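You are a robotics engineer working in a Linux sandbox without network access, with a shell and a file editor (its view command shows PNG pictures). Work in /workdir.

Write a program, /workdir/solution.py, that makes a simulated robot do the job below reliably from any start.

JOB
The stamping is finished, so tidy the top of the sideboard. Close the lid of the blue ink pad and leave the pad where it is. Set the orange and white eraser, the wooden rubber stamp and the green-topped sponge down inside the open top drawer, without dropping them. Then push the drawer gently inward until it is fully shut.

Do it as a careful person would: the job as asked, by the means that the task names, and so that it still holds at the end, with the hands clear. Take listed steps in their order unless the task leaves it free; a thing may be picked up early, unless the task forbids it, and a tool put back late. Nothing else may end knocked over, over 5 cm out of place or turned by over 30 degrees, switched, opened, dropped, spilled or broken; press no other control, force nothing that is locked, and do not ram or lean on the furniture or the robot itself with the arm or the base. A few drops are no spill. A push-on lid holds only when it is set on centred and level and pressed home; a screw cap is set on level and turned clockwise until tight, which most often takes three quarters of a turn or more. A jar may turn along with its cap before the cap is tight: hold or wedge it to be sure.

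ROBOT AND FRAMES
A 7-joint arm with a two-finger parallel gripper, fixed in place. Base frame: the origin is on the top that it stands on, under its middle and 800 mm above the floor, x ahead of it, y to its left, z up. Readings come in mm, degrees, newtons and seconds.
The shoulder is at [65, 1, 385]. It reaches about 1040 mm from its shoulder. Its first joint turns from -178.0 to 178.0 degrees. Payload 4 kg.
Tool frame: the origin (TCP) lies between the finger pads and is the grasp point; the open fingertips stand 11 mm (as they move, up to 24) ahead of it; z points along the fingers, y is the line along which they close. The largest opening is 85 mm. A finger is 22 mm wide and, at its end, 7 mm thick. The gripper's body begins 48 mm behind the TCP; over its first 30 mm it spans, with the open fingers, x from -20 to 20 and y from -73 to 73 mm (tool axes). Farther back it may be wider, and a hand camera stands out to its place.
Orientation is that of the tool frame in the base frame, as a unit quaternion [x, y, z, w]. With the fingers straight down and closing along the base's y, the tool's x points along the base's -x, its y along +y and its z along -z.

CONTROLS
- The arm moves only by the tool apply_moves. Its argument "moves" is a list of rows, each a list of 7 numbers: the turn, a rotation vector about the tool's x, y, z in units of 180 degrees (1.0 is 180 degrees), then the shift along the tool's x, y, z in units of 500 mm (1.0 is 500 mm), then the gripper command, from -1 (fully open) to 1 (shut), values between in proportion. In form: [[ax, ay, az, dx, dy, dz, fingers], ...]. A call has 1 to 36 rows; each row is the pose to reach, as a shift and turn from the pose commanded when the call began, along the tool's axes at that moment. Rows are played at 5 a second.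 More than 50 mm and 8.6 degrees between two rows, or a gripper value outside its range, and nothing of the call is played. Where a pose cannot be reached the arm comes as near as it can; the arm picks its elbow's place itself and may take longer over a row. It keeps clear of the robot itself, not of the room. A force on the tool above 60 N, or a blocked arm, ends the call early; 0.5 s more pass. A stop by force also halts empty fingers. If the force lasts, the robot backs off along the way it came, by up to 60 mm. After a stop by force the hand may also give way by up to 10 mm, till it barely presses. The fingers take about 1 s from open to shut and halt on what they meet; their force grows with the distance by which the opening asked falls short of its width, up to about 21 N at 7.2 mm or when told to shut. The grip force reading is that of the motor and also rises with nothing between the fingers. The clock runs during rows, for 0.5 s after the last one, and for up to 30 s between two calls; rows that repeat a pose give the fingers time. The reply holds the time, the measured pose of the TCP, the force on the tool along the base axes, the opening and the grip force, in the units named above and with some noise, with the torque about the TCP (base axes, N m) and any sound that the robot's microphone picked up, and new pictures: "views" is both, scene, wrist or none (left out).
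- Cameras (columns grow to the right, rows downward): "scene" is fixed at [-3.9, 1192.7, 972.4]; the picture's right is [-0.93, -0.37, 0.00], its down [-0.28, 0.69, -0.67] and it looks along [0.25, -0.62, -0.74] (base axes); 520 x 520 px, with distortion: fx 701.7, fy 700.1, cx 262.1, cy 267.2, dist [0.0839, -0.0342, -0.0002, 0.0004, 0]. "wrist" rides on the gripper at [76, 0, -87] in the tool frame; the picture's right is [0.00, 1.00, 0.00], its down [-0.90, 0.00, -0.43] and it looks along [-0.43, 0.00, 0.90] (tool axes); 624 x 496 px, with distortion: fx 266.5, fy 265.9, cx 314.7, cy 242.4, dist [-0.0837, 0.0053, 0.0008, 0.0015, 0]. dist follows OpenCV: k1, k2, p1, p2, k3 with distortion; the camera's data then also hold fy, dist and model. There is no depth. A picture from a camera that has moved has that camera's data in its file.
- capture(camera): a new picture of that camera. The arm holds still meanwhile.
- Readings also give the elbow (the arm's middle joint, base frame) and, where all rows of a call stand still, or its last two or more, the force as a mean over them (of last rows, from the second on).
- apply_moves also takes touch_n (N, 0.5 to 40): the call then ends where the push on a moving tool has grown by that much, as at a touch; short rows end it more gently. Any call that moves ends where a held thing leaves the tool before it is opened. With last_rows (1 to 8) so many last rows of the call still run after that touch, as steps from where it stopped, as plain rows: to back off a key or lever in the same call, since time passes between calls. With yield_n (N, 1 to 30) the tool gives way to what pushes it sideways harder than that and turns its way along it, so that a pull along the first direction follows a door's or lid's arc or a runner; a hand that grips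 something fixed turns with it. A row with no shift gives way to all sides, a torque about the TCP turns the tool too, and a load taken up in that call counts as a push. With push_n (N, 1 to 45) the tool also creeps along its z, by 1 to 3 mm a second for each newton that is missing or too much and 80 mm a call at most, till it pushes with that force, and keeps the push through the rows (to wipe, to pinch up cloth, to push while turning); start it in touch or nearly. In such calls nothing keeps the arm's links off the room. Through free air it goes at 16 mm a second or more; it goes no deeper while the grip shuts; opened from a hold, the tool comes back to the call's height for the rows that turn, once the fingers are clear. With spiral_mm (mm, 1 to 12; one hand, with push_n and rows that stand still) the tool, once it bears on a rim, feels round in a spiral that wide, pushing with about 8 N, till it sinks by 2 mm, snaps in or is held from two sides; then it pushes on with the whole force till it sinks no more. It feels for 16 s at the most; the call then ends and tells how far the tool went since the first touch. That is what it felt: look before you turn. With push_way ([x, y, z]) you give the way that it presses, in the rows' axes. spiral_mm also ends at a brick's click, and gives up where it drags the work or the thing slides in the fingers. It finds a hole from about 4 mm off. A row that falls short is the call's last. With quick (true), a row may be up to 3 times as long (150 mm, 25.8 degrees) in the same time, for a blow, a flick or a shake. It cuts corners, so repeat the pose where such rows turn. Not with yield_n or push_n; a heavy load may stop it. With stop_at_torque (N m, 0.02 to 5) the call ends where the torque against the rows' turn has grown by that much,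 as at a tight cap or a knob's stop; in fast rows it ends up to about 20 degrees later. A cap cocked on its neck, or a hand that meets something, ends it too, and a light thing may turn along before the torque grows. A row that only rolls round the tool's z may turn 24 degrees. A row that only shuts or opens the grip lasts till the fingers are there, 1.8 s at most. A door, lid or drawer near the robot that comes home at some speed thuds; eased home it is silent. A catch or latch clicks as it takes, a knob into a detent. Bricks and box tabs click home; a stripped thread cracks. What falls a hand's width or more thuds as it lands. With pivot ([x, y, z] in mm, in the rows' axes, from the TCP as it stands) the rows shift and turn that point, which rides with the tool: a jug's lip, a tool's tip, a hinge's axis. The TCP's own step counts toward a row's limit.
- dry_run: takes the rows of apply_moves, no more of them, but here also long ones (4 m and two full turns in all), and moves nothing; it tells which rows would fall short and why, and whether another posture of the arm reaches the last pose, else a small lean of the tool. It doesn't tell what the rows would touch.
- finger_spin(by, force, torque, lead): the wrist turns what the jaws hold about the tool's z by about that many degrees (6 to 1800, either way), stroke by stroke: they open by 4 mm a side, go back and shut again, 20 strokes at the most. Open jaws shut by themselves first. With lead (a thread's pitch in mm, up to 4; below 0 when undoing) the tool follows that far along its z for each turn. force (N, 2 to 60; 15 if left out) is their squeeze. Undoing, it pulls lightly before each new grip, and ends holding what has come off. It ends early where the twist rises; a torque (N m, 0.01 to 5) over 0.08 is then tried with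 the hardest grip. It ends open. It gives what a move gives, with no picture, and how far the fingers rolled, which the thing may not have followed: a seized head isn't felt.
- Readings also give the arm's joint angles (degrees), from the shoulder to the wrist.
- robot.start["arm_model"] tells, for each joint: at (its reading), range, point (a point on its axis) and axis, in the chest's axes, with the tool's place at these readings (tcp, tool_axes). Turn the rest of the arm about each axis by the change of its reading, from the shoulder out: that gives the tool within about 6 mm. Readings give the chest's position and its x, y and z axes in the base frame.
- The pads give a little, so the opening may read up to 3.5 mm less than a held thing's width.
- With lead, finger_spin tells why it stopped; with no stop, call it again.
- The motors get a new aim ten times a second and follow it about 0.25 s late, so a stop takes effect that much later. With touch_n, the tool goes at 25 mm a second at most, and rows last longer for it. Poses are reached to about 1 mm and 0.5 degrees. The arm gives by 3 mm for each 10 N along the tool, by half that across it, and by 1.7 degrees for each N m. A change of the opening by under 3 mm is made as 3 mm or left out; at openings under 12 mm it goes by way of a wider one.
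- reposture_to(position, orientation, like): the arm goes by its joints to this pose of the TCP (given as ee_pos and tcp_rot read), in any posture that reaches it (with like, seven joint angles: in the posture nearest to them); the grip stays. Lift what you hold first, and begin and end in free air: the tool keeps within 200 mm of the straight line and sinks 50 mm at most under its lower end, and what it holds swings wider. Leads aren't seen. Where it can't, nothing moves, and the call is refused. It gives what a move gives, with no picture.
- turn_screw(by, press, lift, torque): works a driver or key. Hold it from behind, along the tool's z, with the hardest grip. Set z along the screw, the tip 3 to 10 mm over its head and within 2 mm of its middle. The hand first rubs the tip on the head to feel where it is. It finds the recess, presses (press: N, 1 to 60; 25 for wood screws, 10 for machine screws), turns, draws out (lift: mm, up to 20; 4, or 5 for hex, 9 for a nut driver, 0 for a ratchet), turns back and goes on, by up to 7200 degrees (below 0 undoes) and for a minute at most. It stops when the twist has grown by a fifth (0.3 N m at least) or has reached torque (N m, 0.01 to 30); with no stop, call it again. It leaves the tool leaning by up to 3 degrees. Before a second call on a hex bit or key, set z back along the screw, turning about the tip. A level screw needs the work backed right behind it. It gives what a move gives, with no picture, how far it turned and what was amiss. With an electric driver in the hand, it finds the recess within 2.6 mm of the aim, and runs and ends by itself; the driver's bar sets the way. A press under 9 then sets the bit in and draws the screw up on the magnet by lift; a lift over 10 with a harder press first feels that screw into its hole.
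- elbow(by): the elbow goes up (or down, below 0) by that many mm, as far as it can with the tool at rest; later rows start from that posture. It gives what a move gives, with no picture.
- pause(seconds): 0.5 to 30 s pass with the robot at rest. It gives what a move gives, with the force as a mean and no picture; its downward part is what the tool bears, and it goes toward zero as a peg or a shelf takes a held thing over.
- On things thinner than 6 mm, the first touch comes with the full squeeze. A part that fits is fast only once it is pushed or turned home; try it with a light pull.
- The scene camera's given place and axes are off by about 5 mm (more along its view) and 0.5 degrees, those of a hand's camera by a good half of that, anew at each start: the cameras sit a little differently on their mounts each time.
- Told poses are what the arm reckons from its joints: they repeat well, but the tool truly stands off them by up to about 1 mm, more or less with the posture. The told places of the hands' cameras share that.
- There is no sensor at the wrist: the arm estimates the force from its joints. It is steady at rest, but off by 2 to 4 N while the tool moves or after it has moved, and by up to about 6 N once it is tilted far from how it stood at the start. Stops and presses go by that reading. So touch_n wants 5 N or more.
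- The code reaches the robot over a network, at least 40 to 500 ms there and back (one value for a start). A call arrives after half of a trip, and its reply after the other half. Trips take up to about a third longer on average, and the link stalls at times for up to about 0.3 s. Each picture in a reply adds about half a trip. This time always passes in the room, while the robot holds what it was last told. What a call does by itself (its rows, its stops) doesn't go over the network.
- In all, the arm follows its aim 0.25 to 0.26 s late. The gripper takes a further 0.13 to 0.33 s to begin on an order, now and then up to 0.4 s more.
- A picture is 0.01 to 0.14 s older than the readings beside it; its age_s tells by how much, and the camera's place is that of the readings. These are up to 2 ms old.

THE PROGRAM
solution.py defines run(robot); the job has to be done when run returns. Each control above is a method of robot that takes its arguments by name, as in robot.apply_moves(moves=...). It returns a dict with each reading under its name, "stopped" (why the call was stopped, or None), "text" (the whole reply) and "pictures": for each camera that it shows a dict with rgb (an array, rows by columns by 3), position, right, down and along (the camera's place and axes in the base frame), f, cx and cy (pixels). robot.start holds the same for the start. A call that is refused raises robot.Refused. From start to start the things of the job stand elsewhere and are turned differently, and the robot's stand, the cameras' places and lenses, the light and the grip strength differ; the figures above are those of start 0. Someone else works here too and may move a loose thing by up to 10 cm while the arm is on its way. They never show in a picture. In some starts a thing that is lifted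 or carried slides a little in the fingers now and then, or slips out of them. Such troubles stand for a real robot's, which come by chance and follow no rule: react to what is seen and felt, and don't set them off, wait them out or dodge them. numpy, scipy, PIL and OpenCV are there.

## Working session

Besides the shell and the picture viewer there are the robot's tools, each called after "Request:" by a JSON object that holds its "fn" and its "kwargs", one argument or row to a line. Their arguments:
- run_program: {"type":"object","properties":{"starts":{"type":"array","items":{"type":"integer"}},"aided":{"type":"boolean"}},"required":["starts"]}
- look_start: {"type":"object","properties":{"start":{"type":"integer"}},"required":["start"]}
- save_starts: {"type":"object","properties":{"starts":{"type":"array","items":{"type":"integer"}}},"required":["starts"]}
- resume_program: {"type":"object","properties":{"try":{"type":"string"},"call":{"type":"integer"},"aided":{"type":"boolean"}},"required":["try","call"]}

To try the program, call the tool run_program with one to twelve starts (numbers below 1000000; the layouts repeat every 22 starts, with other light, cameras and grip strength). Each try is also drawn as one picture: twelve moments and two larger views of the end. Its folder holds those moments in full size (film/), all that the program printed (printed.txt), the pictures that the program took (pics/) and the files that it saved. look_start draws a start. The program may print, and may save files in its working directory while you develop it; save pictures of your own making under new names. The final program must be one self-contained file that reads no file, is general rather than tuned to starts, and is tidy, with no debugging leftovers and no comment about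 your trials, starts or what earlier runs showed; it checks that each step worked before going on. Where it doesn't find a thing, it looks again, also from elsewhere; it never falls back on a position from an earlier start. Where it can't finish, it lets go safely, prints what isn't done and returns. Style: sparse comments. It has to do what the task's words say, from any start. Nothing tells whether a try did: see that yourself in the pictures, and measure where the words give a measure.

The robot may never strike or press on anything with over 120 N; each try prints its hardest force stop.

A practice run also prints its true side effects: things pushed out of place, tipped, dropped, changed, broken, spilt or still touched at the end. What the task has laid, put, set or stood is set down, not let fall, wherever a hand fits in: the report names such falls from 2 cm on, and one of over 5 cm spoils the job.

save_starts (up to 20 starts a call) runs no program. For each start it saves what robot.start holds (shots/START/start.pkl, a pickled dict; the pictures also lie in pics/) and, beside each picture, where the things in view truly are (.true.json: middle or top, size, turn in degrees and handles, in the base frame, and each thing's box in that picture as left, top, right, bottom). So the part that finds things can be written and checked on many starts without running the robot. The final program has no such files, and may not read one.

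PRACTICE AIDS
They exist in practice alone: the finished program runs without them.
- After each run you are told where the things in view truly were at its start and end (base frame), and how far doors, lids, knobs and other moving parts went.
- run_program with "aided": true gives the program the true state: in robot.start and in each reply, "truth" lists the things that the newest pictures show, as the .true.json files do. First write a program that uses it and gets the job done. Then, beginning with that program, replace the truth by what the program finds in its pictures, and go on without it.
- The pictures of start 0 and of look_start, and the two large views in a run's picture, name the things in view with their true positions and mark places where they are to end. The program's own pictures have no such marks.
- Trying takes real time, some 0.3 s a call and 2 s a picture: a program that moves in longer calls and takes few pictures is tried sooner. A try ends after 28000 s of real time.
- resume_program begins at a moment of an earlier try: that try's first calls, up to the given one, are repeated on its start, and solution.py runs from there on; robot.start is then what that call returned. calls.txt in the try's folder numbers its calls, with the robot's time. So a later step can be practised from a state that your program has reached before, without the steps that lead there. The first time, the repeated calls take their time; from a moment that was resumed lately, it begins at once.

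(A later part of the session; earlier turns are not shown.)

Request:
{"fn": "run_program", "kwargs": {
  "starts": [227,242,244,245,246,248,249,250,256,257,259,262]
}}

```text
start 227: the program ran to its end; ended at 273 s after 133 calls; force stops 0; side effects: none; picture: runs/036_start227/film.png
truly, at the start (base frame, mm): ink pad lid middle [578.0, 375.0, 40.0], turned to 110.2 degrees (shut 0.0, open 180.0); eraser middle [247.0, 300.0, 6.0], turned 79.0 degrees; top sideboard drawer inside top [285.0, 493.0, -224.0], turned -135.0 degrees; rubber stamp middle [397.0, 541.0, 39.0], turned 179.0 degrees; sponge middle [420.0, 353.0, 16.0]; top sideboard drawer middle [244.0, 534.0, -170.0], slid to 220.0 (shut 0.0, open 308.0)
truly, at the end (base frame, mm): ink pad lid middle [541.0, 413.0, 13.0], turned to -0.0 degrees (shut 0.0, open 180.0); top sideboard drawer middle [400.0, 378.0, -170.0], slid to -0.0 (shut 0.0, open 308.0); letter scale tare button middle [516.0, 623.0, 19.0], slid to -0.0 (shut 0.0, open 2.0); ink pad middle [541.0, 413.0, 6.0], turned 135.0 degrees; letter scale middle [615.0, 601.0, 9.0], turned -135.0 degrees; tumbler middle [554.0, 271.0, 46.0], turned -135.0 degrees; mug middle [448.0, 179.0, 48.0], turned -165.0 degrees
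truly, parts that move: ink pad lid turns from 0 (shut) to 180 (open) degrees: 110.2 at the start, -0 to 110.2 on the way, -0 at the end; top sideboard drawer slides from 0 (shut) to 308 (open) mm: 220 at the start, -0 to 220 on the way, -0 at the end; letter scale tare button slides from 0 (shut) to 2 (open) mm: -0 at the start, -0 to -0 on the way, -0 at the end; middle sideboard drawer slides from 0 (shut) to 308 (open) mm: 0 at the start, 0 to 0 on the way, 0 at the end; left sideboard door turns from 0 (shut) to 108 (open) degrees: 0 at the start, 0 to 0 on the way, 0 at the end
board 0.69 [0.5 0.7 0.4 1.  0.8 0.5 0. ] [9. 1.]
survey [299. 480.] 44.9 210 3 2 [ 1.1  2.6 -0.9]
pad 110 0.88; pad 111 0.87; lid True 0.1 thud
pad -3 0.93; eraser q 0.91 0.91 [ 0.2 -1. ] p -12.0 sk 0 w 22 
eraser grip 21.9 42.9
down [  3. 132.] -90 -0.2 21.9 42.7
eraser in drawer [  3. 136.] 0.64
stamp q 0.86 0.85 [0. 1.] p 0.0 sk 0 w 32 
stamp grip 31.3 43.0
down [-54. 125.] -93 -0.5 31.3 43.0
stamp in drawer [-52. 129.] 0.71
sponge q 0.97 0.96 [0. 0.] p 0.0 sk 0 w 60 
sponge grip 43.2 8.2
down [78. 81.] 48 1.6 45.6 8.4
sponge in drawer [80. 82.] 0.77
drawer True -10.8 click [-1.7  0.6  1. ]
elbow 175

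start 242: the program ran to its end; ended at 288 s after 137 calls; force stops 0; side effects: none; picture: runs/036_start242/film.png
truly, at the start (base frame, mm): ink pad lid middle [520.0, 371.0, 40.0], turned to 110.2 degrees (shut 0.0, open 180.0); eraser middle [208.0, 262.0, 6.0], turned -19.0 degrees; top sideboard drawer inside top [285.0, 493.0, -224.0], turned -135.0 degrees; rubber stamp middle [408.0, 481.0, 39.0], turned 145.0 degrees; sponge middle [349.0, 382.0, 16.0]; top sideboard drawer middle [244.0, 534.0, -170.0], slid to 220.0 (shut 0.0, open 308.0); mug middle [390.0, 176.0, 48.0], turned -165.0 degrees; tumbler middle [496.0, 268.0, 46.0], turned -135.0 degrees; ink pad middle [482.0, 409.0, 6.0], turned 135.0 degrees
truly, at the end (base frame, mm): ink pad lid middle [482.0, 409.0, 13.0], turned to -0.0 degrees (shut 0.0, open 180.0); top sideboard drawer middle [400.0, 378.0, -170.0], slid to -0.0 (shut 0.0, open 308.0); ink pad middle [482.0, 409.0, 6.0], turned 135.0 degrees; letter scale tare button middle [516.0, 623.0, 19.0], slid to -0.0 (shut 0.0, open 2.0); tumbler middle [496.0, 268.0, 46.0], turned -135.0 degrees; letter scale middle [615.0, 601.0, 9.0], turned -135.0 degrees; mug middle [390.0, 176.0, 48.0], turned -165.0 degrees
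truly, parts that move: ink pad lid turns from 0 (shut) to 180 (open) degrees: 110.2 at the start, -0 to 110.2 on the way, -0 at the end; top sideboard drawer slides from 0 (shut) to 308 (open) mm: 220 at the start, -0 to 220 on the way, -0 at the end; letter scale tare button slides from 0 (shut) to 2 (open) mm: -0 at the start, -0 to -0 on the way, -0 at the end; middle sideboard drawer slides from 0 (shut) to 308 (open) mm: 0 at the start, 0 to 0 on the way, 0 at the end; left sideboard door turns from 0 (shut) to 108 (open) degrees: 0 at the start, 0 to 0 on the way, 0 at the end
board 0.72 [0.4 1.  0.5 1.  0.8 0.4 0. ] [19. 19.]
survey [298. 478.] 45.2 210 3 2 [ 1.4  0.9 -4.5]
pad 110 0.86; pad 110 0.85; lid True -0.2 thud
pad -10 0.74; eraser q 0.92 0.84 [-0.5  0.5] p -12.0 sk 0 w 22 
eraser grip 22.0 24.5
down [  3. 132.] -90 -0.6 22.0 23.8
eraser in drawer [  1. 133.] 0.74
stamp q 0.86 0.83 [0. 0.] p 0.0 sk 0 w 32 
stamp grip 30.8 23.4
down [-54. 124.] -93 -0.5 30.4 23.5
stamp in drawer [-54. 125.] 0.66
sponge q 0.97 0.96 [1. 0.] p 0.0 sk 0 w 60 
sponge grip 46.4 7.8
down [75. 81.] 48 1.0 46.4 8.0
sponge in drawer [77. 84.] 0.77
drawer True -10.2 click [-0.9 -0.3  0.6]
elbow 206

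start 244: the program ran to its end; ended at 297 s after 152 calls; force stops 0; side effects: none; picture: runs/036_start244/film.png
truly, at the start (base frame, mm): ink pad lid middle [518.0, -94.0, 40.0], turned to 110.2 degrees (shut 0.0, open 180.0); eraser middle [196.0, 22.0, 6.0], turned 122.0 degrees; top sideboard drawer inside top [500.0, 197.0, -224.0], turned 180.0 degrees; rubber stamp middle [604.0, 148.0, 39.0], turned 35.0 degrees; sponge middle [386.0, 30.0, 16.0]; top sideboard drawer middle [500.0, 255.0, -170.0], slid to 220.0 (shut 0.0, open 308.0); letter scale tare button middle [755.0, 126.0, 19.0], slid to -0.0 (shut 0.0, open 2.0); ink pad middle [518.0, -40.0, 6.0], turned 90.0 degrees
truly, at the end (base frame, mm): ink pad lid middle [518.0, -40.0, 13.0], turned to -0.0 degrees (shut 0.0, open 180.0); top sideboard drawer middle [500.0, 35.0, -170.0], slid to -0.0 (shut 0.0, open 308.0); letter scale tare button middle [755.0, 126.0, 19.0], slid to -0.0 (shut 0.0, open 2.0); ink pad middle [518.0, -40.0, 6.0], turned 90.0 degrees; letter scale middle [810.0, 40.0, 9.0], turned 180.0 degrees; tumbler middle [428.0, -150.0, 46.0], turned 180.0 degrees
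truly, parts that move: ink pad lid turns from 0 (shut) to 180 (open) degrees: 110.2 at the start, -0 to 110.2 on the way, -0 at the end; top sideboard drawer slides from 0 (shut) to 308 (open) mm: 220 at the start, -0 to 220 on the way, -0 at the end; letter scale tare button slides from 0 (shut) to 2 (open) mm: -0 at the start, -0 to -0 on the way, -0 at the end; middle sideboard drawer slides from 0 (shut) to 308 (open) mm: 0 at the start, 0 to 0 on the way, 0 at the end; right sideboard door turns from 0 (shut) to 108 (open) degrees: 0 at the start, 0 to 0 on the way, 0 at the end; left sideboard door turns from 0 (shut) to 108 (open) degrees: 0 at the start, 0 to 0 on the way, 0 at the end
board 0.72 [0.3 0.7 0.6 1.  0.8 0.4 0. ] [27.  3.]
survey [500. 178.] 0.2 210 3 2 [ 3.5 -2.2  0.1]
pad 110 0.87; pad 111 0.85; lid True -0.4 thud
pad -2 0.94; eraser q 0.90 None p -22.0 sk 0 w 62 
eraser doubted
eraser not there
eraser q 0.90 0.84 [-0.2 -0.5] p -32.0 sk 0 w 62 
eraser grip 63.1 31.5
down [-150.   88.] 0 -0.2 62.9 31.7
eraser in drawer [-156.   94.] 0.55
stamp q 0.83 0.77 [0. 0.] p 0.0 sk 0 w 32 
stamp grip 30.5 31.8
down [-18. 122.] -66 -0.1 30.5 31.6
stamp in drawer [-18. 126.] 0.61
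sponge q 0.97 0.97 [-0.8  0.8] p 0.0 sk 0 w 60 
sponge grip 44.9 7.9
down [81. 81.] 48 3.7 44.9 7.2
sponge in drawer [81. 81.] 0.77
drawer True -10.6 click [-0.4  3.6 -1.6]
elbow 160

start 245: the program ran to its end; ended at 322 s after 133 calls; force stops 0; side effects: none; picture: runs/036_start245/film.png
truly, at the start (base frame, mm): ink pad lid middle [504.0, -144.0, 40.0], turned to 110.2 degrees (shut 0.0, open 180.0); eraser middle [252.0, -29.0, 6.0], turned -106.0 degrees; top sideboard drawer inside top [550.0, 147.0, -224.0], turned 180.0 degrees; rubber stamp middle [648.0, -150.0, 39.0], turned 65.0 degrees; sponge middle [660.0, -2.0, 16.0]; top sideboard drawer middle [550.0, 205.0, -170.0], slid to 220.0 (shut 0.0, open 308.0)
truly, at the end (base frame, mm): ink pad lid middle [504.0, -90.0, 13.0], turned to -0.0 degrees (shut 0.0, open 180.0); top sideboard drawer middle [550.0, -15.0, -170.0], slid to -0.0 (shut 0.0, open 308.0); letter scale tare button middle [805.0, 76.0, 19.0], slid to -0.0 (shut 0.0, open 2.0); ink pad middle [504.0, -90.0, 6.0], turned 90.0 degrees; letter scale middle [860.0, -10.0, 9.0], turned 180.0 degrees; tumbler middle [414.0, -200.0, 46.0], turned 180.0 degrees
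truly, parts that move: ink pad lid turns from 0 (shut) to 180 (open) degrees: 110.2 at the start, -0 to 110.2 on the way, -0 at the end; top sideboard drawer slides from 0 (shut) to 308 (open) mm: 220 at the start, -0 to 220 on the way, -0 at the end; letter scale tare button slides from 0 (shut) to 2 (open) mm: -0 at the start, -0 to -0 on the way, -0 at the end; middle sideboard drawer slides from 0 (shut) to 308 (open) mm: 0 at the start, 0 to 0 on the way, 0 at the end; right sideboard door turns from 0 (shut) to 108 (open) degrees: 0 at the start, 0 to 0 on the way, 0 at the end; left sideboard door turns from 0 (shut) to 108 (open) degrees: 0 at the start, 0 to 0 on the way, 0 at the end
board 0.76 [0.4 0.9 0.4 1.  0.9 0.9 0. ] [11. -4.]
survey [550. 126.] 359.8 210 3 2 [ 4.5  1.6 -0.5]
pad 111 0.85; pad 111 0.88; lid True -0.8 thud
pad -12 0.96; eraser q 0.90 0.88 [0.5 0.8] p -32.0 sk 0 w 22 
eraser grip 22.1 39.5
down [-135.   50.] 39 0.0 22.1 38.7
eraser in drawer [-143.   44.] 0.72
stamp q 0.76 0.73 [0. 0.] p 0.0 sk 0 w 32 
stamp grip 31.2 38.7
down [-24. 124.] -93 0.1 31.2 39.2
stamp in drawer [-23. 126.] 0.51
sponge q 0.95 0.95 [-0.2 -0.8] p 0.0 sk 0 w 60 
sponge grip 44.4 7.9
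down [78. 88.] 36 4.2 44.4 7.5
sponge in drawer [75. 87.] 0.77
drawer True -9.2 click [-0.2  0.  -0.2]
elbow 189

start 246: the program ran to its end; ended at 302 s after 133 calls; force stops 0; side effects: none; picture: runs/036_start246/film.png
truly, at the start (base frame, mm): ink pad lid middle [533.0, -144.0, 40.0], turned to 110.2 degrees (shut 0.0, open 180.0); eraser middle [334.0, 19.0, 6.0], turned -122.0 degrees; top sideboard drawer inside top [500.0, 147.0, -224.0], turned 180.0 degrees; rubber stamp middle [649.0, -55.0, 39.0], turned -138.0 degrees; sponge middle [425.0, 48.0, 16.0]; top sideboard drawer middle [500.0, 205.0, -170.0], slid to 220.0 (shut 0.0, open 308.0); ink pad middle [533.0, -90.0, 6.0], turned 90.0 degrees; tumbler middle [443.0, -200.0, 46.0], turned 180.0 degrees; letter scale tare button middle [755.0, 76.0, 19.0], slid to -0.0 (shut 0.0, open 2.0); mug middle [303.0, -190.0, 48.0], turned 150.0 degrees; letter scale middle [810.0, -10.0, 9.0], turned 180.0 degrees
truly, at the end (base frame, mm): ink pad lid middle [533.0, -90.0, 13.0], turned to -0.0 degrees (shut 0.0, open 180.0); top sideboard drawer middle [500.0, -15.0, -170.0], slid to -0.0 (shut 0.0, open 308.0); letter scale tare button middle [755.0, 76.0, 19.0], slid to -0.0 (shut 0.0, open 2.0); ink pad middle [533.0, -90.0, 6.0], turned 90.0 degrees; letter scale middle [810.0, -10.0, 9.0], turned 180.0 degrees; tumbler middle [443.0, -200.0, 46.0], turned 180.0 degrees; mug middle [303.0, -190.0, 48.0], turned 150.0 degrees
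truly, parts that move: ink pad lid turns from 0 (shut) to 180 (open) degrees: 110.2 at the start, -0 to 110.2 on the way, -0 at the end; top sideboard drawer slides from 0 (shut) to 308 (open) mm: 220 at the start, -0 to 220 on the way, -0 at the end; letter scale tare button slides from 0 (shut) to 2 (open) mm: -0 at the start, -0 to -0 on the way, -0 at the end; middle sideboard drawer slides from 0 (shut) to 308 (open) mm: 0 at the start, 0 to 0 on the way, 0 at the end; left sideboard door turns from 0 (shut) to 108 (open) degrees: 0 at the start, 0 to 0 on the way, 0 at the end
board 0.79 [0.4 1.  0.8 1.  0.9 0.5 0. ] [28.  2.]
survey [498. 126.] 0.0 210 3 2 [ 0.1 -1.4  3.2]
pad 109 0.84; pad 110 0.86; lid True -0.7 thud
pad -4 0.95; eraser q 0.95 0.94 [0.  0.2] p 0.0 sk 0 w 22 
eraser grip 21.8 24.4
down [  3. 122.] -90 -0.4 21.8 25.0
eraser in drawer [  0. 130.] 0.78
stamp q 0.83 0.83 [0.2 0. ] p 0.0 sk 0 w 32 
stamp grip 30.8 25.2
down [-54. 122.] -66 -0.7 30.8 25.2
stamp in drawer [-56. 120.] 0.58
sponge q 0.96 0.95 [ 0.  -0.8] p 0.0 sk 0 w 60 
sponge grip 46.4 8.0
down [75. 81.] 48 1.3 46.4 7.1
sponge in drawer [74. 82.] 0.77
drawer True -10.1 click [ 1.7  2.1 -0.2]
elbow 188

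start 248: the program ran to its end; ended at 489 s after 262 calls; force stops 0; side effects: none; picture: runs/036_start248/film.png
truly, at the start (base frame, mm): ink pad lid middle [552.0, 339.0, 40.0], turned to 110.2 degrees (shut 0.0, open 180.0); eraser middle [273.0, 465.0, 6.0], turned 134.0 degrees; top sideboard drawer inside top [249.0, 529.0, -224.0], turned -135.0 degrees; rubber stamp middle [590.0, 429.0, 39.0], turned -42.0 degrees; sponge middle [382.0, 498.0, 16.0]; top sideboard drawer middle [209.0, 569.0, -170.0], slid to 220.0 (shut 0.0, open 308.0)
truly, at the end (base frame, mm): ink pad lid middle [515.0, 378.0, 13.0], turned to -0.0 degrees (shut 0.0, open 180.0); top sideboard drawer middle [364.0, 414.0, -170.0], slid to -0.0 (shut 0.0, open 308.0); letter scale tare button middle [480.0, 658.0, 19.0], slid to -0.0 (shut 0.0, open 2.0); ink pad middle [515.0, 378.0, 6.0], turned 135.0 degrees; letter scale middle [580.0, 636.0, 9.0], turned -135.0 degrees
truly, parts that move: ink pad lid turns from 0 (shut) to 180 (open) degrees: 110.2 at the start, -0 to 110.2 on the way, -0 at the end; top sideboard drawer slides from 0 (shut) to 308 (open) mm: 220 at the start, -0 to 220 on the way, -0 at the end; letter scale tare button slides from 0 (shut) to 2 (open) mm: -0 at the start, -0 to -0 on the way, -0 at the end; middle sideboard drawer slides from 0 (shut) to 308 (open) mm: 0 at the start, 0 to 0 on the way, 0 at the end; left sideboard door turns from 0 (shut) to 108 (open) degrees: 0 at the start, 0 to 0 on the way, 0 at the end
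board 0.79 [0.8 1.  0.6 1.  0.9 0.4 0. ] [ 2. -1.]
survey [264. 512.] 45.2 210 3 2 [-0.9  2.4  5. ]
pad 110 0.81; pad 108 0.91; lid True -0.6 thud
pad 1 0.95; eraser q 0.90 0.90 [-0.2  0.5] p -12.0 sk 0 w 22 
eraser grip 22.0 22.8
down [  6. 132.] -102 -0.4 22.0 22.2
eraser in drawer [  3. 135.] 0.78
stamp q 0.85 0.80 [1. 1.] p 0.0 sk 0 w 32 
stamp grip 31.2 21.9
down [-51. 125.] -96 -0.2 31.2 21.8
stamp in drawer [-53. 125.] 0.5
sponge q 0.96 0.95 [ 0.  -0.5] p 0.0 sk 0 w 60 
sponge grip 46.8 7.5
down [66. 76.] 54 3.6 46.8 7.4
sponge in drawer [61. 78.] 0.77
drawer True -8.7 click [-0.9  2.3  0.7]
elbow 99

start 249: the program ran to its end; ended at 272 s after 131 calls; force stops 0; side effects: none; picture: runs/036_start249/film.png
truly, at the start (base frame, mm): ink pad lid middle [578.0, 375.0, 40.0], turned to 110.2 degrees (shut 0.0, open 180.0); eraser middle [247.0, 301.0, 6.0], turned 79.0 degrees; top sideboard drawer inside top [285.0, 493.0, -224.0], turned -135.0 degrees; rubber stamp middle [397.0, 541.0, 39.0], turned 179.0 degrees; sponge middle [420.0, 354.0, 16.0]; top sideboard drawer middle [244.0, 534.0, -170.0], slid to 220.0 (shut 0.0, open 308.0); letter scale tare button middle [515.0, 623.0, 19.0], slid to -0.0 (shut 0.0, open 2.0); ink pad middle [540.0, 413.0, 6.0], turned 135.0 degrees
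truly, at the end (base frame, mm): ink pad lid middle [540.0, 413.0, 13.0], turned to -0.0 degrees (shut 0.0, open 180.0); top sideboard drawer middle [399.0, 378.0, -170.0], slid to -0.0 (shut 0.0, open 308.0); letter scale tare button middle [515.0, 623.0, 19.0], slid to -0.0 (shut 0.0, open 2.0); ink pad middle [540.0, 413.0, 6.0], turned 135.0 degrees; letter scale middle [615.0, 601.0, 9.0], turned -135.0 degrees; tumbler middle [554.0, 272.0, 46.0], turned -135.0 degrees; mug middle [448.0, 179.0, 48.0], turned -165.0 degrees
truly, parts that move: ink pad lid turns from 0 (shut) to 180 (open) degrees: 110.2 at the start, -0 to 110.2 on the way, -0 at the end; top sideboard drawer slides from 0 (shut) to 308 (open) mm: 220 at the start, -0 to 220 on the way, -0 at the end; letter scale tare button slides from 0 (shut) to 2 (open) mm: -0 at the start, -0 to -0 on the way, -0 at the end; middle sideboard drawer slides from 0 (shut) to 308 (open) mm: 0 at the start, 0 to 0 on the way, 0 at the end; left sideboard door turns from 0 (shut) to 108 (open) degrees: 0 at the start, 0 to 0 on the way, 0 at the end
board 0.74 [0.4 0.7 0.6 1.  0.8 0.4 0. ] [ 1. 18.]
survey [300. 478.] 45.4 210 3 2 [1.2 0.  5.1]
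pad 110 0.87; pad 111 0.88; lid True -0.2 thud
pad 0 0.95; eraser q 0.91 0.91 [1.  0.2] p -12.0 sk 0 w 22 
eraser grip 22.0 40.7
down [  6. 132.] -96 0.2 22.0 40.7
eraser in drawer [  6. 136.] 0.73
stamp q 0.89 0.87 [ 0.5 -0.2] p 0.0 sk 0 w 32 
stamp grip 30.8 40.5
down [-48. 125.] -66 0.1 30.8 40.8
stamp in drawer [-49. 126.] 0.59
sponge q 0.97 0.95 [-0.5 -1. ] p 0.0 sk 0 w 60 
sponge grip 45.2 7.4
down [78. 81.] 48 4.9 44.8 8.0
sponge in drawer [74. 82.] 0.77
drawer True -9.3 click [-2.   0.  -3.5]
elbow 149

start 250: the program ran to its end; ended at 303 s after 153 calls; force stops 0; side effects: none; picture: runs/036_start250/film.png
truly, at the start (base frame, mm): ink pad lid middle [573.0, 318.0, 40.0], turned to 110.2 degrees (shut 0.0, open 180.0); eraser middle [151.0, 189.0, 6.0], turned -168.0 degrees; top sideboard drawer inside top [285.0, 493.0, -224.0], turned -135.0 degrees; rubber stamp middle [511.0, 480.0, 39.0], turned 16.0 degrees; sponge middle [338.0, 240.0, 16.0]; top sideboard drawer middle [244.0, 534.0, -170.0], slid to 220.0 (shut 0.0, open 308.0); ink pad middle [535.0, 356.0, 6.0], turned 135.0 degrees; tumbler middle [549.0, 215.0, 46.0], turned -135.0 degrees; mug middle [443.0, 123.0, 48.0], turned -165.0 degrees; letter scale tare button middle [515.0, 623.0, 19.0], slid to -0.0 (shut 0.0, open 2.0); letter scale middle [615.0, 601.0, 9.0], turned -135.0 degrees
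truly, at the end (base frame, mm): ink pad lid middle [535.0, 356.0, 13.0], turned to -0.0 degrees (shut 0.0, open 180.0); top sideboard drawer middle [399.0, 378.0, -170.0], slid to -0.0 (shut 0.0, open 308.0); letter scale tare button middle [515.0, 623.0, 19.0], slid to -0.0 (shut 0.0, open 2.0); ink pad middle [535.0, 356.0, 6.0], turned 135.0 degrees; letter scale middle [615.0, 601.0, 9.0], turned -135.0 degrees; tumbler middle [549.0, 215.0, 46.0], turned -135.0 degrees
truly, parts that move: ink pad lid turns from 0 (shut) to 180 (open) degrees: 110.2 at the start, -0 to 110.2 on the way, -0 at the end; top sideboard drawer slides from 0 (shut) to 308 (open) mm: 220 at the start, -0 to 220 on the way, -0 at the end; letter scale tare button slides from 0 (shut) to 2 (open) mm: -0 at the start, -0 to -0 on the way, -0 at the end; right sideboard door turns from 0 (shut) to 108 (open) degrees: 0 at the start, 0 to 0 on the way, 0 at the end; middle sideboard drawer slides from 0 (shut) to 308 (open) mm: 0 at the start, 0 to 0 on the way, 0 at the end; left sideboard door turns from 0 (shut) to 108 (open) degrees: 0 at the start, 0 to 0 on the way, 0 at the end
board 0.75 [0.7 1.  0.6 1.  0.8 0.4 0. ] [1. 3.]
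survey [301. 477.] 45.0 210 3 2 [-0.6 -1.   1.6]
pad 109 0.81; pad 110 0.86; lid True -0.6 thud
pad -13 0.91; eraser q 0.93 0.93 [0. 0.] p -12.0 sk 0 w 22 
eraser grip 22.1 45.0
down [  0. 132.] -90 -0.7 22.1 44.9
eraser in drawer [  1. 136.] 0.76
stamp q 0.92 0.91 [0. 0.] p 0.0 sk 0 w 32 
stamp grip 31.2 44.6
down [-57. 124.] -93 -0.3 31.2 45.0
stamp in drawer [-58. 121.] 0.58
sponge q 0.95 0.95 [ 0.  -0.5] p 0.0 sk 0 w 60 
sponge grip 45.1 8.8
down [75. 81.] 48 4.7 45.1 7.7
sponge in drawer [73. 78.] 0.76
drawer True -7.5 click [-3.8 -0.3 -0.5]
elbow 139

start 256: the program ran to its end; ended at 615 s after 446 calls; force stops 0; side effects: none; picture: runs/036_start256/film.png
truly, at the start (base frame, mm): ink pad lid middle [407.0, 274.0, 40.0], turned to 110.2 degrees (shut 0.0, open 180.0); eraser middle [13.0, 245.0, 6.0], turned 37.0 degrees; top sideboard drawer inside top [214.0, 493.0, -224.0], turned -135.0 degrees; rubber stamp middle [282.0, 388.0, 39.0], turned -147.0 degrees; sponge middle [233.0, 228.0, 16.0]; top sideboard drawer middle [173.0, 534.0, -170.0], slid to 220.0 (shut 0.0, open 308.0); tumbler middle [383.0, 170.0, 46.0], turned -135.0 degrees; mug middle [277.0, 79.0, 48.0], turned -165.0 degrees; ink pad middle [368.0, 312.0, 6.0], turned 135.0 degrees
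truly, at the end (base frame, mm): ink pad lid middle [368.0, 312.0, 13.0], turned to -0.0 degrees (shut 0.0, open 180.0); eraser middle [-11.0, 150.0, 6.0], turned 36.0 degrees; top sideboard drawer inside top [214.0, 493.0, -224.0], turned -135.0 degrees; rubber stamp middle [124.0, 542.0, -185.0], turned 39.0 degrees; sponge middle [224.0, 579.0, -206.0]; top sideboard drawer middle [173.0, 534.0, -170.0], slid to 220.0 (shut 0.0, open 308.0); tumbler middle [383.0, 170.0, 46.0], turned -135.0 degrees; ink pad middle [368.0, 312.0, 6.0], turned 135.0 degrees; mug middle [277.0, 79.0, 48.0], turned -165.0 degrees
truly, parts that move: ink pad lid turns from 0 (shut) to 180 (open) degrees: 110.2 at the start, -0 to 110.2 on the way, -0 at the end; top sideboard drawer slides from 0 (shut) to 308 (open) mm: 220 at the start, 220 to 220 on the way, 220 at the end; letter scale tare button slides from 0 (shut) to 2 (open) mm: -0 at the start, -0 to -0 on the way, -0 at the end; middle sideboard drawer slides from 0 (shut) to 308 (open) mm: 0 at the start, 0 to 0 on the way, 0 at the end; left sideboard door turns from 0 (shut) to 108 (open) degrees: 0 at the start, 0 to 0 on the way, 0 at the end
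board 0.76 [0.7 1.  0.5 1.  0.8 0.4 0. ] [-27.   3.]
survey [227. 476.] 44.6 208 3 2 [ 0.2  1.3 -4. ]
pad 110 0.86; pad 110 0.88; lid True -0.8 thud
pad -13 0.92; eraser q 0.89 None p -32.0 sk 20 w 22 
eraser doubted
eraser not there
new cup [303.  66.   0.]
SETBACK stow eraser there is no room to take the eraser [258. 266. 300.  44.  -0.   0.] 84.8
SETBACK stow eraser there is no room to take the eraser [257. 267. 300.  45.  -0.  -0.] 84.8
SETBACK stow eraser there is no room to take the eraser [257. 267. 300.  45.   0.   0.] 84.8
SETBACK stow eraser there is no room to take the eraser [257. 267. 300.  45.  -0.   0.] 84.8
SETBACK stow eraser there is no room to take the eraser [258. 267. 300.  45.  -0.  -0.] 84.8
SETBACK stow eraser there is no room to take the eraser [257. 267. 300.  45.  -0.  -0.] 84.8
SETBACK stow eraser there is no room to take the eraser [257. 267. 299.  45.   0.   0.] 84.8
stamp q 0.88 0.86 [0.  0.8] p 0.0 sk 0 w 32 
stamp grip 31.1 43.1
down [-27. 121.] -96 -0.6 31.1 42.6
stamp in drawer [-32. 118.] 0.65
sponge q 0.96 0.96 [0.5 0.5] p 0.0 sk 0 w 60 
sponge grip 45.1 8.9
down [69. 75.] 54 4.2 45.1 8.0
sponge in drawer [65. 75.] 0.75
SETBACK stow eraser there is no room to take the eraser [256. 267. 300.  45.  -0.  -0.] 85.1
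SETBACK stow eraser there is no room to take the eraser [258. 265. 300.  45.  -0.   0.] 85.1
SETBACK stow eraser there is no room to take the eraser [257. 267. 300.  45.  -0.  -0.] 85.1
SETBACK stow eraser there is no room to take the eraser [257. 266. 300.  45.  -0.  -0.] 85.1
SETBACK stow eraser there is no room to take the eraser [258. 267. 300.  45.  -0.   0.] 85.1
SETBACK stow eraser there is no room to take the eraser [257. 267. 300.  44.  -0.  -0.] 85.1
SETBACK stow eraser there is no room to take the eraser [258. 267. 300.  45.  -0.  -0.] 85.1
elbow 66
Not done: putting the eraser away (there is no room to take the eraser).
Not done: shutting the drawer (things are left on the top).

start 257: the program ran to its end; ended at 429 s after 203 calls; force stops 0; side effects: none; picture: runs/036_start257/film.png
truly, at the start (base frame, mm): ink pad lid middle [304.0, -587.0, 40.0], turned to 110.2 degrees (shut 0.0, open 180.0); eraser middle [217.0, -185.0, 6.0], turned 54.0 degrees; top sideboard drawer inside top [493.0, -285.0, -224.0], turned 135.0 degrees; rubber stamp middle [546.0, -438.0, 39.0], turned -158.0 degrees; sponge middle [416.0, -383.0, 16.0]; top sideboard drawer middle [534.0, -244.0, -170.0], slid to 220.0 (shut 0.0, open 308.0); mug middle [109.0, -457.0, 48.0], turned 105.0 degrees; tumbler middle [201.0, -563.0, 46.0], turned 135.0 degrees; ink pad middle [342.0, -549.0, 6.0], turned 45.0 degrees
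truly, at the end (base frame, mm): ink pad lid middle [342.0, -549.0, 13.0], turned to -0.0 degrees (shut 0.0, open 180.0); top sideboard drawer middle [378.0, -399.0, -170.0], slid to -0.0 (shut 0.0, open 308.0); letter scale tare button middle [623.0, -515.0, 19.0], slid to -0.0 (shut 0.0, open 2.0); ink pad middle [342.0, -549.0, 6.0], turned 45.0 degrees; letter scale middle [601.0, -615.0, 9.0], turned 135.0 degrees
truly, parts that move: ink pad lid turns from 0 (shut) to 180 (open) degrees: 110.2 at the start, -0 to 110.2 on the way, -0 at the end; top sideboard drawer slides from 0 (shut) to 308 (open) mm: 220 at the start, -0 to 220 on the way, -0 at the end; letter scale tare button slides from 0 (shut) to 2 (open) mm: -0 at the start, -0 to -0 on the way, -0 at the end; middle sideboard drawer slides from 0 (shut) to 308 (open) mm: 0 at the start, 0 to 0 on the way, 0 at the end; desk lamp switch slides from 0 (shut) to 2 (open) mm: -0 at the start, -0 to -0 on the way, -0 at the end; left sideboard door turns from 0 (shut) to 108 (open) degrees: 0 at the start, 0 to 0 on the way, 0 at the end
board 0.74 [0.7 1.  0.6 1.  0.8 0.4 0. ] [27.  5.]
survey [ 477. -300.] 315.0 210 3 2 [-0.6 -1.6 -1.5]
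pad 109 0.83; pad 108 0.89; lid True -0.8 
pad -3 0.91; eraser q 0.92 0.91 [-0.2  0. ] p -12.0 sk 0 w 22 
eraser doubted
eraser not there
eraser q 0.91 0.91 [-0.2  0.5] p -12.0 sk 0 w 22 
eraser grip 22.0 36.9
down [  3. 132.] -90 -1.1 22.0 36.6
eraser in drawer [  3. 137.] 0.8
stamp q 0.87 0.84 [0.  0.5] p 0.0 sk 0 w 32 
stamp grip 30.8 36.5
down [-51. 124.] -63 0.1 30.8 37.2
stamp in drawer [-52. 127.] 0.62
sponge q 0.96 0.95 [-0.8  0. ] p 0.0 sk 0 w 60 
sponge grip 45.2 8.3
down [81. 88.] 39 3.1 45.2 7.2
sponge in drawer [77. 86.] 0.79
drawer True -8.7 click [-1.8  1.5  0.6]
elbow 105

start 259: the program ran to its end; ended at 347 s after 148 calls; force stops 0; side effects: none; picture: runs/036_start259/film.png
truly, at the start (base frame, mm): ink pad lid middle [630.0, -180.0, 40.0], turned to 110.2 degrees (shut 0.0, open 180.0); eraser middle [285.0, -153.0, 6.0], turned 65.0 degrees; top sideboard drawer inside top [550.0, 147.0, -224.0], turned 180.0 degrees; rubber stamp middle [653.0, 57.0, 39.0], turned -12.0 degrees; sponge middle [474.0, 51.0, 16.0]; top sideboard drawer middle [550.0, 205.0, -170.0], slid to 220.0 (shut 0.0, open 308.0); letter scale tare button middle [805.0, 76.0, 19.0], slid to -0.0 (shut 0.0, open 2.0); ink pad middle [630.0, -126.0, 6.0], turned 90.0 degrees; letter scale middle [860.0, -10.0, 9.0], turned 180.0 degrees; tumbler middle [540.0, -236.0, 46.0], turned 180.0 degrees; mug middle [400.0, -226.0, 48.0], turned 150.0 degrees
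truly, at the end (base frame, mm): ink pad lid middle [630.0, -126.0, 13.0], turned to -0.0 degrees (shut 0.0, open 180.0); top sideboard drawer middle [550.0, -15.0, -170.0], slid to -0.0 (shut 0.0, open 308.0); letter scale tare button middle [805.0, 76.0, 19.0], slid to -0.0 (shut 0.0, open 2.0); ink pad middle [630.0, -126.0, 6.0], turned 90.0 degrees; letter scale middle [860.0, -10.0, 9.0], turned 180.0 degrees; tumbler middle [540.0, -236.0, 46.0], turned 180.0 degrees
truly, parts that move: ink pad lid turns from 0 (shut) to 180 (open) degrees: 110.2 at the start, -0 to 110.2 on the way, -0 at the end; top sideboard drawer slides from 0 (shut) to 308 (open) mm: 220 at the start, -0 to 220 on the way, -0 at the end; letter scale tare button slides from 0 (shut) to 2 (open) mm: -0 at the start, -0 to -0 on the way, -0 at the end; middle sideboard drawer slides from 0 (shut) to 308 (open) mm: 0 at the start, 0 to 0 on the way, 0 at the end; left sideboard door turns from 0 (shut) to 108 (open) degrees: 0 at the start, 0 to 0 on the way, 0 at the end
board 0.78 [0.6 1.  0.5 1.  0.9 0.4 0. ] [25.  5.]
survey [550. 127.] 0.2 210 3 2 [ 1.3 -2.4  1.6]
pad 111 0.85; pad 108 0.91; lid True -0.9 thud
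pad 0 0.96; eraser q 0.90 0.90 [ 0.2 -0.2] p -12.0 sk 0 w 22 
eraser grip 22.0 38.4
down [  3. 132.] -93 -0.6 22.0 38.7
eraser in drawer [  4. 139.] 0.77
stamp q 0.94 0.94 [-0.2 -0.2] p 0.0 sk 0 w 32 
stamp grip 31.1 38.8
down [-51. 125.] -96 -0.8 31.1 38.5
stamp in drawer [-52. 129.] 0.56
sponge q 0.97 0.97 [-1.  -0.5] p 0.0 sk 0 w 60 
sponge grip 44.5 8.2
down [75. 81.] 48 4.4 44.5 8.0
sponge in drawer [74. 83.] 0.77
drawer True -10.5 click [ 0.3 -0.5  0.9]
elbow 196

start 262: the program ran to its end; ended at 388 s after 188 calls; force stops 0; side effects: none; picture: runs/036_start262/film.png
truly, at the start (base frame, mm): ink pad lid middle [549.0, 271.0, 40.0], turned to 110.2 degrees (shut 0.0, open 180.0); eraser middle [260.0, 221.0, 6.0], turned -170.0 degrees; top sideboard drawer inside top [249.0, 458.0, -224.0], turned -135.0 degrees; rubber stamp middle [361.0, 291.0, 39.0], turned 155.0 degrees; sponge middle [356.0, 469.0, 16.0]; top sideboard drawer middle [209.0, 499.0, -170.0], slid to 220.0 (shut 0.0, open 308.0); tumbler middle [525.0, 167.0, 46.0], turned -135.0 degrees; ink pad middle [511.0, 309.0, 6.0], turned 135.0 degrees; mug middle [419.0, 77.0, 48.0], turned -165.0 degrees; letter scale middle [580.0, 566.0, 9.0], turned -135.0 degrees; letter scale tare button middle [480.0, 588.0, 19.0], slid to -0.0 (shut 0.0, open 2.0)
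truly, at the end (base frame, mm): ink pad lid middle [511.0, 309.0, 13.0], turned to -0.0 degrees (shut 0.0, open 180.0); top sideboard drawer middle [364.0, 343.0, -170.0], slid to 0.0 (shut 0.0, open 308.0); letter scale tare button middle [480.0, 588.0, 19.0], slid to -0.0 (shut 0.0, open 2.0); ink pad middle [511.0, 309.0, 6.0], turned 135.0 degrees; letter scale middle [580.0, 566.0, 9.0], turned -135.0 degrees
truly, parts that move: ink pad lid turns from 0 (shut) to 180 (open) degrees: 110.2 at the start, -0 to 110.2 on the way, -0 at the end; top sideboard drawer slides from 0 (shut) to 308 (open) mm: 220 at the start, -0 to 220 on the way, 0 at the end; letter scale tare button slides from 0 (shut) to 2 (open) mm: -0 at the start, -0 to -0 on the way, -0 at the end; middle sideboard drawer slides from 0 (shut) to 308 (open) mm: 0 at the start, 0 to 0 on the way, 0 at the end; left sideboard door turns from 0 (shut) to 108 (open) degrees: 0 at the start, 0 to 0 on the way, 0 at the end
board 0.69 [0.8 0.7 0.6 1.  0.9 1.  0. ] [ 31. -11.]
survey [265. 443.] 45.0 209 3 2 [-2.  -1.7 -2.8]
pad 110 0.8; pad 108 0.91; lid True -0.4 thud
pad -3 0.95; eraser q 0.94 0.93 [0.2 0.5] p -12.0 sk 0 w 22 
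eraser grip 22.0 24.4
down [ -0. 131.] -90 -0.2 22.0 23.9
eraser in drawer [  1. 136.] 0.85
stamp q 0.86 0.83 [0. 0.] p 0.0 sk 0 w 32 
stamp grip 30.7 23.8
down [-54. 124.] -90 -0.3 30.7 24.5
stamp in drawer [-53. 122.] 0.64
sponge q 0.96 0.94 [ 0.2 -0.5] p 0.0 sk 0 w 60 
sponge grip 46.4 7.7
down [75. 81.] 48 4.2 46.4 7.2
sponge in drawer [73. 77.] 0.75
drawer True -8.6 click [-2.1 -0.2  1.3]
elbow 111
```

View /workdir/runs/036_start256/film.png

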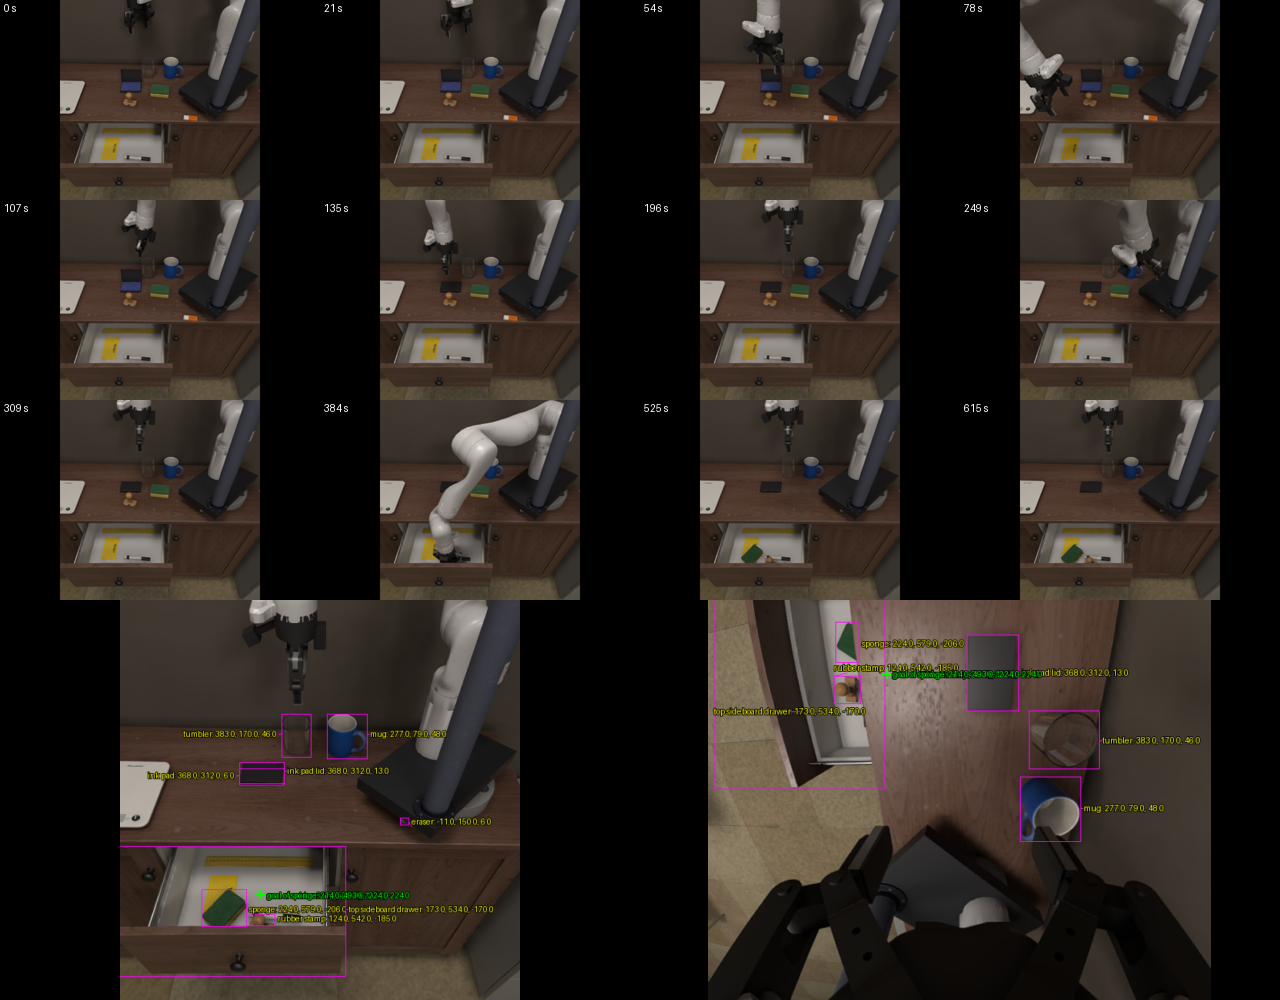

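```bash
cd /workdir; awk '{for(i=1;i<=NF;i++) if($i=="w" && $(i+1)<100 && $(i+1)>0) print NR": "$0}' runs/036_start256/trace.txt | cut -c1-150 | head; grep -n "" runs/036_start256/trace.txt | sed -n 40,75p | cut -c1-150; ls runs/036_start256/pics/*wrist.png | head -20 | xargs -n1 basename | tr '\n' ' '; cat dev/t27.py
```

```text
3: 3.0 [422, 180, 265, 180, 0, 0] q [3, 26, -32, 106, 17, 53, 137] w 66 f [-0.2, -0.1, 0.2] o 85.1 0.0  None
4: 4.3 [422, 180, 265, 180, -0, 0] q [10, 25, -23, 106, 12, 52, 142] w 89 f [-1.2, 1.3, 1.6] o 85.1 0.1  None
5: 5.0 [422, 180, 265, 180, -0, 0] q [9, 25, -23, 106, 12, 52, 142] w 89 f [-1.3, 1.3, 1.5] o 85.1 0.1  None
6: 5.9 [422, 180, 265, 180, -0, 0] q [9, 25, -23, 106, 12, 52, 142] w 89 f [-1.2, 1.3, 1.6] o 85.1 0.1  None
7: 6.7 [419, 183, 265, 179, 0, 0] q [10, 25, -23, 106, 12, 52, 140] w 91 f [-0.7, 0.6, 0.6] o 85.1 0.1  None
8: 7.6 [420, 183, 265, 179, 0, 0] q [10, 25, -23, 106, 12, 52, 140] w 90 f [-0.6, 0.6, 0.7] o 85.1 0.2  None
9: 8.4 [417, 187, 265, 177, 0, -0] q [10, 24, -23, 106, 11, 52, 139] w 91 f [1.4, 1.3, 0.3] o 85.1 0.0  None
10: 9.3 [417, 187, 265, 177, 0, -0] q [10, 25, -23, 106, 11, 52, 139] w 91 f [1.4, 1.2, 0.3] o 85.1 0.0  None
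11: 10.1 [414, 191, 265, 176, 0, -0] q [11, 24, -22, 106, 11, 52, 137] w 94 f [-0.2, -0.7, -0.6] o 85.1 0.0  None
12: 11.0 [414, 191, 265, 176, 0, -0] q [11, 24, -22, 106, 11, 52, 137] w 94 f [-0.1, -0.7, -0.6] o 85.1 0.0  None
40:34.6 [375, 237, 265, 156, 3, 0] q [22, 24, -18, 107, 6, 52, 114] w 123 f [-0.6, -0.7, -2] o 85.1 0.0  None
41:35.6 [369, 244, 265, 154, 3, 0] q [23, 24, -18, 107, 5, 52, 112] w 127 f [-0.4, 0, -0.8] o 85.1 0.1  None
42:36.5 [369, 244, 265, 154, 3, 0] q [23, 24, -18, 107, 5, 52, 112] w 126 f [-0.4, 0.1, -0.9] o 85.1 0.0  None
43:37.5 [362, 251, 265, 152, 3, -0] q [24, 23, -17, 108, 5, 51, 108] w 131 f [0, 0.5, 0] o 85.1 0.2  None
44:38.5 [357, 256, 265, 149, 4, -0] q [25, 23, -17, 107, 4, 52, 105] w 132 f [1, -0.2, 0.1] o 85.1 0.0  None
45:39.4 [352, 264, 265, 146, 3, -0] q [27, 23, -17, 108, 4, 51, 101] w 139 f [1.4, -1.2, -0.2] o 85.1 0.0  None
46:40.4 [345, 270, 266, 143, 4, -0] q [27, 23, -17, 108, 3, 51, 99] w 140 f [0.9, 0.5, 1.3] o 85.1 0.1  None
47:41.4 [340, 276, 265, 141, 4, 0] q [29, 23, -16, 107, 3, 51, 95] w 145 f [-0.7, 0, -0.1] o 85.1 0.0  None
48:42.4 [334, 283, 264, 138, 5, -0] q [30, 23, -16, 108, 2, 50, 91] w 148 f [1.8, -0.8, -1.3] o 85.1 0.1  None
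49:43.6 [326, 293, 266, 134, 5, 0] q [32, 23, -16, 108, 1, 50, 88] w 152 f [-1.9, -1.4, 0] o 85.1 0.0  None
50:44.8 [317, 304, 264, 130, 5, 0] q [34, 23, -15, 108, 0, 49, 82] w 159 f [0.8, -2.1, 1.3] o 85.1 0.0  None
51:46.0 [309, 313, 266, 126, 6, -0] q [36, 22, -14, 109, -0, 48, 77] w 165 f [0.7, -0.2, 1] o 85.1 0.1  None
52:47.1 [301, 324, 265, 121, 7, 0] q [38, 22, -14, 109, -2, 48, 72] w 170 f [-0.4, 0.1, 0.7] o 85.1 0.1  None
53:48.5 [289, 336, 265, 116, 7, -0] q [41, 22, -13, 109, -2, 46, 65] w 178 f [1, 0.9, 1.1] o 85.1 0.1  None
54:49.9 [278, 350, 266, 110, 8, -0] q [44, 22, -12, 110, -3, 45, 57] w 187 f [-1.3, 0.3, 1] o 85.1 0.0  None
55:51.3 [267, 364, 264, 105, 8, 0] q [47, 22, -11, 110, -3, 44, 50] w 195 f [1.3, 0.1, 0.9] o 85.1 0.1  None
56:52.7 [255, 376, 265, 100, 9, -0] q [51, 21, -10, 110, -3, 42, 42] w 205 f [3.1, -0.3, -0.7] o 85.1 0.1  None
57:54.3 [242, 393, 265, 93, 10, -0] q [56, 22, -8, 110, -3, 40, 32] w 217 f [0.9, -2.8, 2.8] o 85.1 0.0  None
58:55.9 [226, 410, 266, 86, 11, -0] q [61, 22, -5, 110, -2, 39, 22] w 232 f [0.5, -0.4, 0] o 85.1 0.0  None
59:57.6 [209, 430, 265, 77, 11, 0] q [68, 22, -2, 109, -2, 38, 9] w 250 f [0.3, -1.9, -1.4] o 85.1 0.1  None
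60:59.7 [190, 453, 265, 69, 12, -0] q [76, 23, 2, 107, 1, 37, -6] w 275 f [0.2, 0, -0.5] o 85.1 0.1  None
61:61.9 [168, 480, 265, 58, 14, -0] q [85, 26, 6, 104, 4, 38, -25] w 306 f [-0.8, -0.1, -0.3] o 85.1 0.1  None
62:64.3 [141, 510, 265, 45, 15, -0] q [95, 29, 12, 98, 5, 42, -44] w 347 f [0.1, -0.5, 0.8] o 85.1 0.1  None
63:66.5 [139, 513, 230, 44, 15, 0] q [95, 32, 12, 101, 5, 36, -46] w 365 f [1.4, 1.1, 1.8] o 85.1 0.0  None
64:70.5 [164, 540, 230, 127, 15, -0] q [54, 41, -31, 90, 12, 44, 43] w 232 f [-1.1, -1.7, 1.9] o 85.1 0.1  None
65:72.2 [163, 540, 231, 127, 15, 0] q [69, 37, -6, 91, -12, 44, 62] w 292 f [0, -0.6, 0.3] o 85.1 0.1  None
66:74.6 [182, 559, 230, 189, 15, -0] q [61, 51, -20, 65, 2, 72, 113] w 281 f [-0.1, -0.1, 1.4] o 85.1 0.0  None
67:75.9 [182, 559, 230, 189, 15, -0] q [66, 50, -10, 65, -7, 72, 118] w 306 f [0.1, -0.6, -0.4] o 85.1 0.0  None
68:77.6 [187, 565, 230, 210, 15, 0] q [67, 55, -13, 55, 0, 82, 134] w 318 f [0.1, -0.4, -0.1] o 85.1 0.0  None
69:80.4 [243, 513, 300, 161, 15, 0] q [59, 38, -5, 73, -12, 71, 102] w 254 f [-0.3, 1.7, 1.3] o 85.1 0.1  None
70:82.6 [298, 462, 300, 114, 15, 0] q [59, 28, 6, 92, -20, 54, 71] w 238 f [-0.6, -1.1, 3.7] o 85.1 0.0  None
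71:84.4 [345, 416, 300, 72, 15, 0] q [67, 24, 20, 101, -20, 44, 36] w 253 f [-0.6, -0.3, -0.5] o 85.1 0.1  None
72:86.4 [377, 387, 300, 45, 15, -0] q [74, 24, 31, 102, -17, 43, 9] w 274 f [-0.6, 0.7, -1] o 85.1 0.0  None
73:87.8 [377, 387, 301, 45, 15, -0] q [63, 22, 15, 102, -7, 42, -0] w 241 f [-0.4, -0.6, 1.3] o 85.1 0.1  None
74:90.6 [255, 268, 300, 45, -0, -0] q [66, 11, 14, 116, -3, 53, -5] w 218 f [1.9, 0.5, -0.3] o 85.1 0.0  None
75:100.3 [255, 268, 300, 45, -0, -0] q [66, 11, 14, 116, -3, 53, -5] w 219 f [1.9, 0.6, -0.3] o 85.1 0.0  None
000_wrist.png 076_wrist.png 085_wrist.png 093_wrist.png 097_wrist.png 103_wrist.png 113_wrist.png 129_wrist.png 136_wrist.png 139_wrist.png 145_wrist.png 155_wrist.png 166_wrist.png 173_wrist.png 177_wrist.png 187_wrist.png 194_wrist.png 198_wrist.png 207_wrist.png 214_wrist.png # Monte Carlo: a thing moved by 50..100 mm -> is there a grasp?
from t26 import *
def moved(J,n,rng):
    th=J.things[n]; x,y,h=th.rest.size/(2,2,1)
    foot=outline_points([(x,y,1),(-x,y,1),(-x,-y,1),(x,-y,1),(x,y,1)],8)
    others=[s for s in J.top_solids(n) if s is not ROBOT[0]]+[post(BASE,(0,),(0,),60,110)]+([ROBOT[0]] if h>58 else [])
    while True:
        a=rng.uniform(0,360); d=rng.uniform(50,100)
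        f=Frame(*(th.frame.origin+turn('z',a)@(d,0,0))[:2],th.frame.yaw+rng.uniform(-5,5)); p=f.world(foot)
        if clearance(p,[s for s in others if not(s is ROBOT[2] or s is ROBOT[1])])>3 and all(J.board.on_top(q,-2) for q in p): return Thing(n,th.rest,f)
if __name__=='__main__':
  rng=np.random.default_rng(0); N=int(sys.argv[1]); bad={n:0 for n in NM}; tot=0; cases=[]
  for i in range(22):
    J=scene(i); out=str(i); tot+=N
    for n in NM:
        th=J.things[n]
        for k in range(N):
            m=moved(J,n,rng); J.things[n]=m
            g=plan_grasps(m,all_grasps(m.rest,False),J.top_solids(n),J.board.wall(),[])
            J.things[n]=th
            cases.append((i,n,*m.frame.origin[:2],m.frame.yaw,len(g)))
            if not g:
                bad[n]+=1; out+=f" {n[:2]}({m.frame.origin[0]:.0f},{m.frame.origin[1]:.0f},{wrap(m.frame.yaw):.0f})"
        del J.things[n]
    print(out,flush=True)
  print(bad,tot); pickle.dump(cases,open('cases.pkl','wb'))
```

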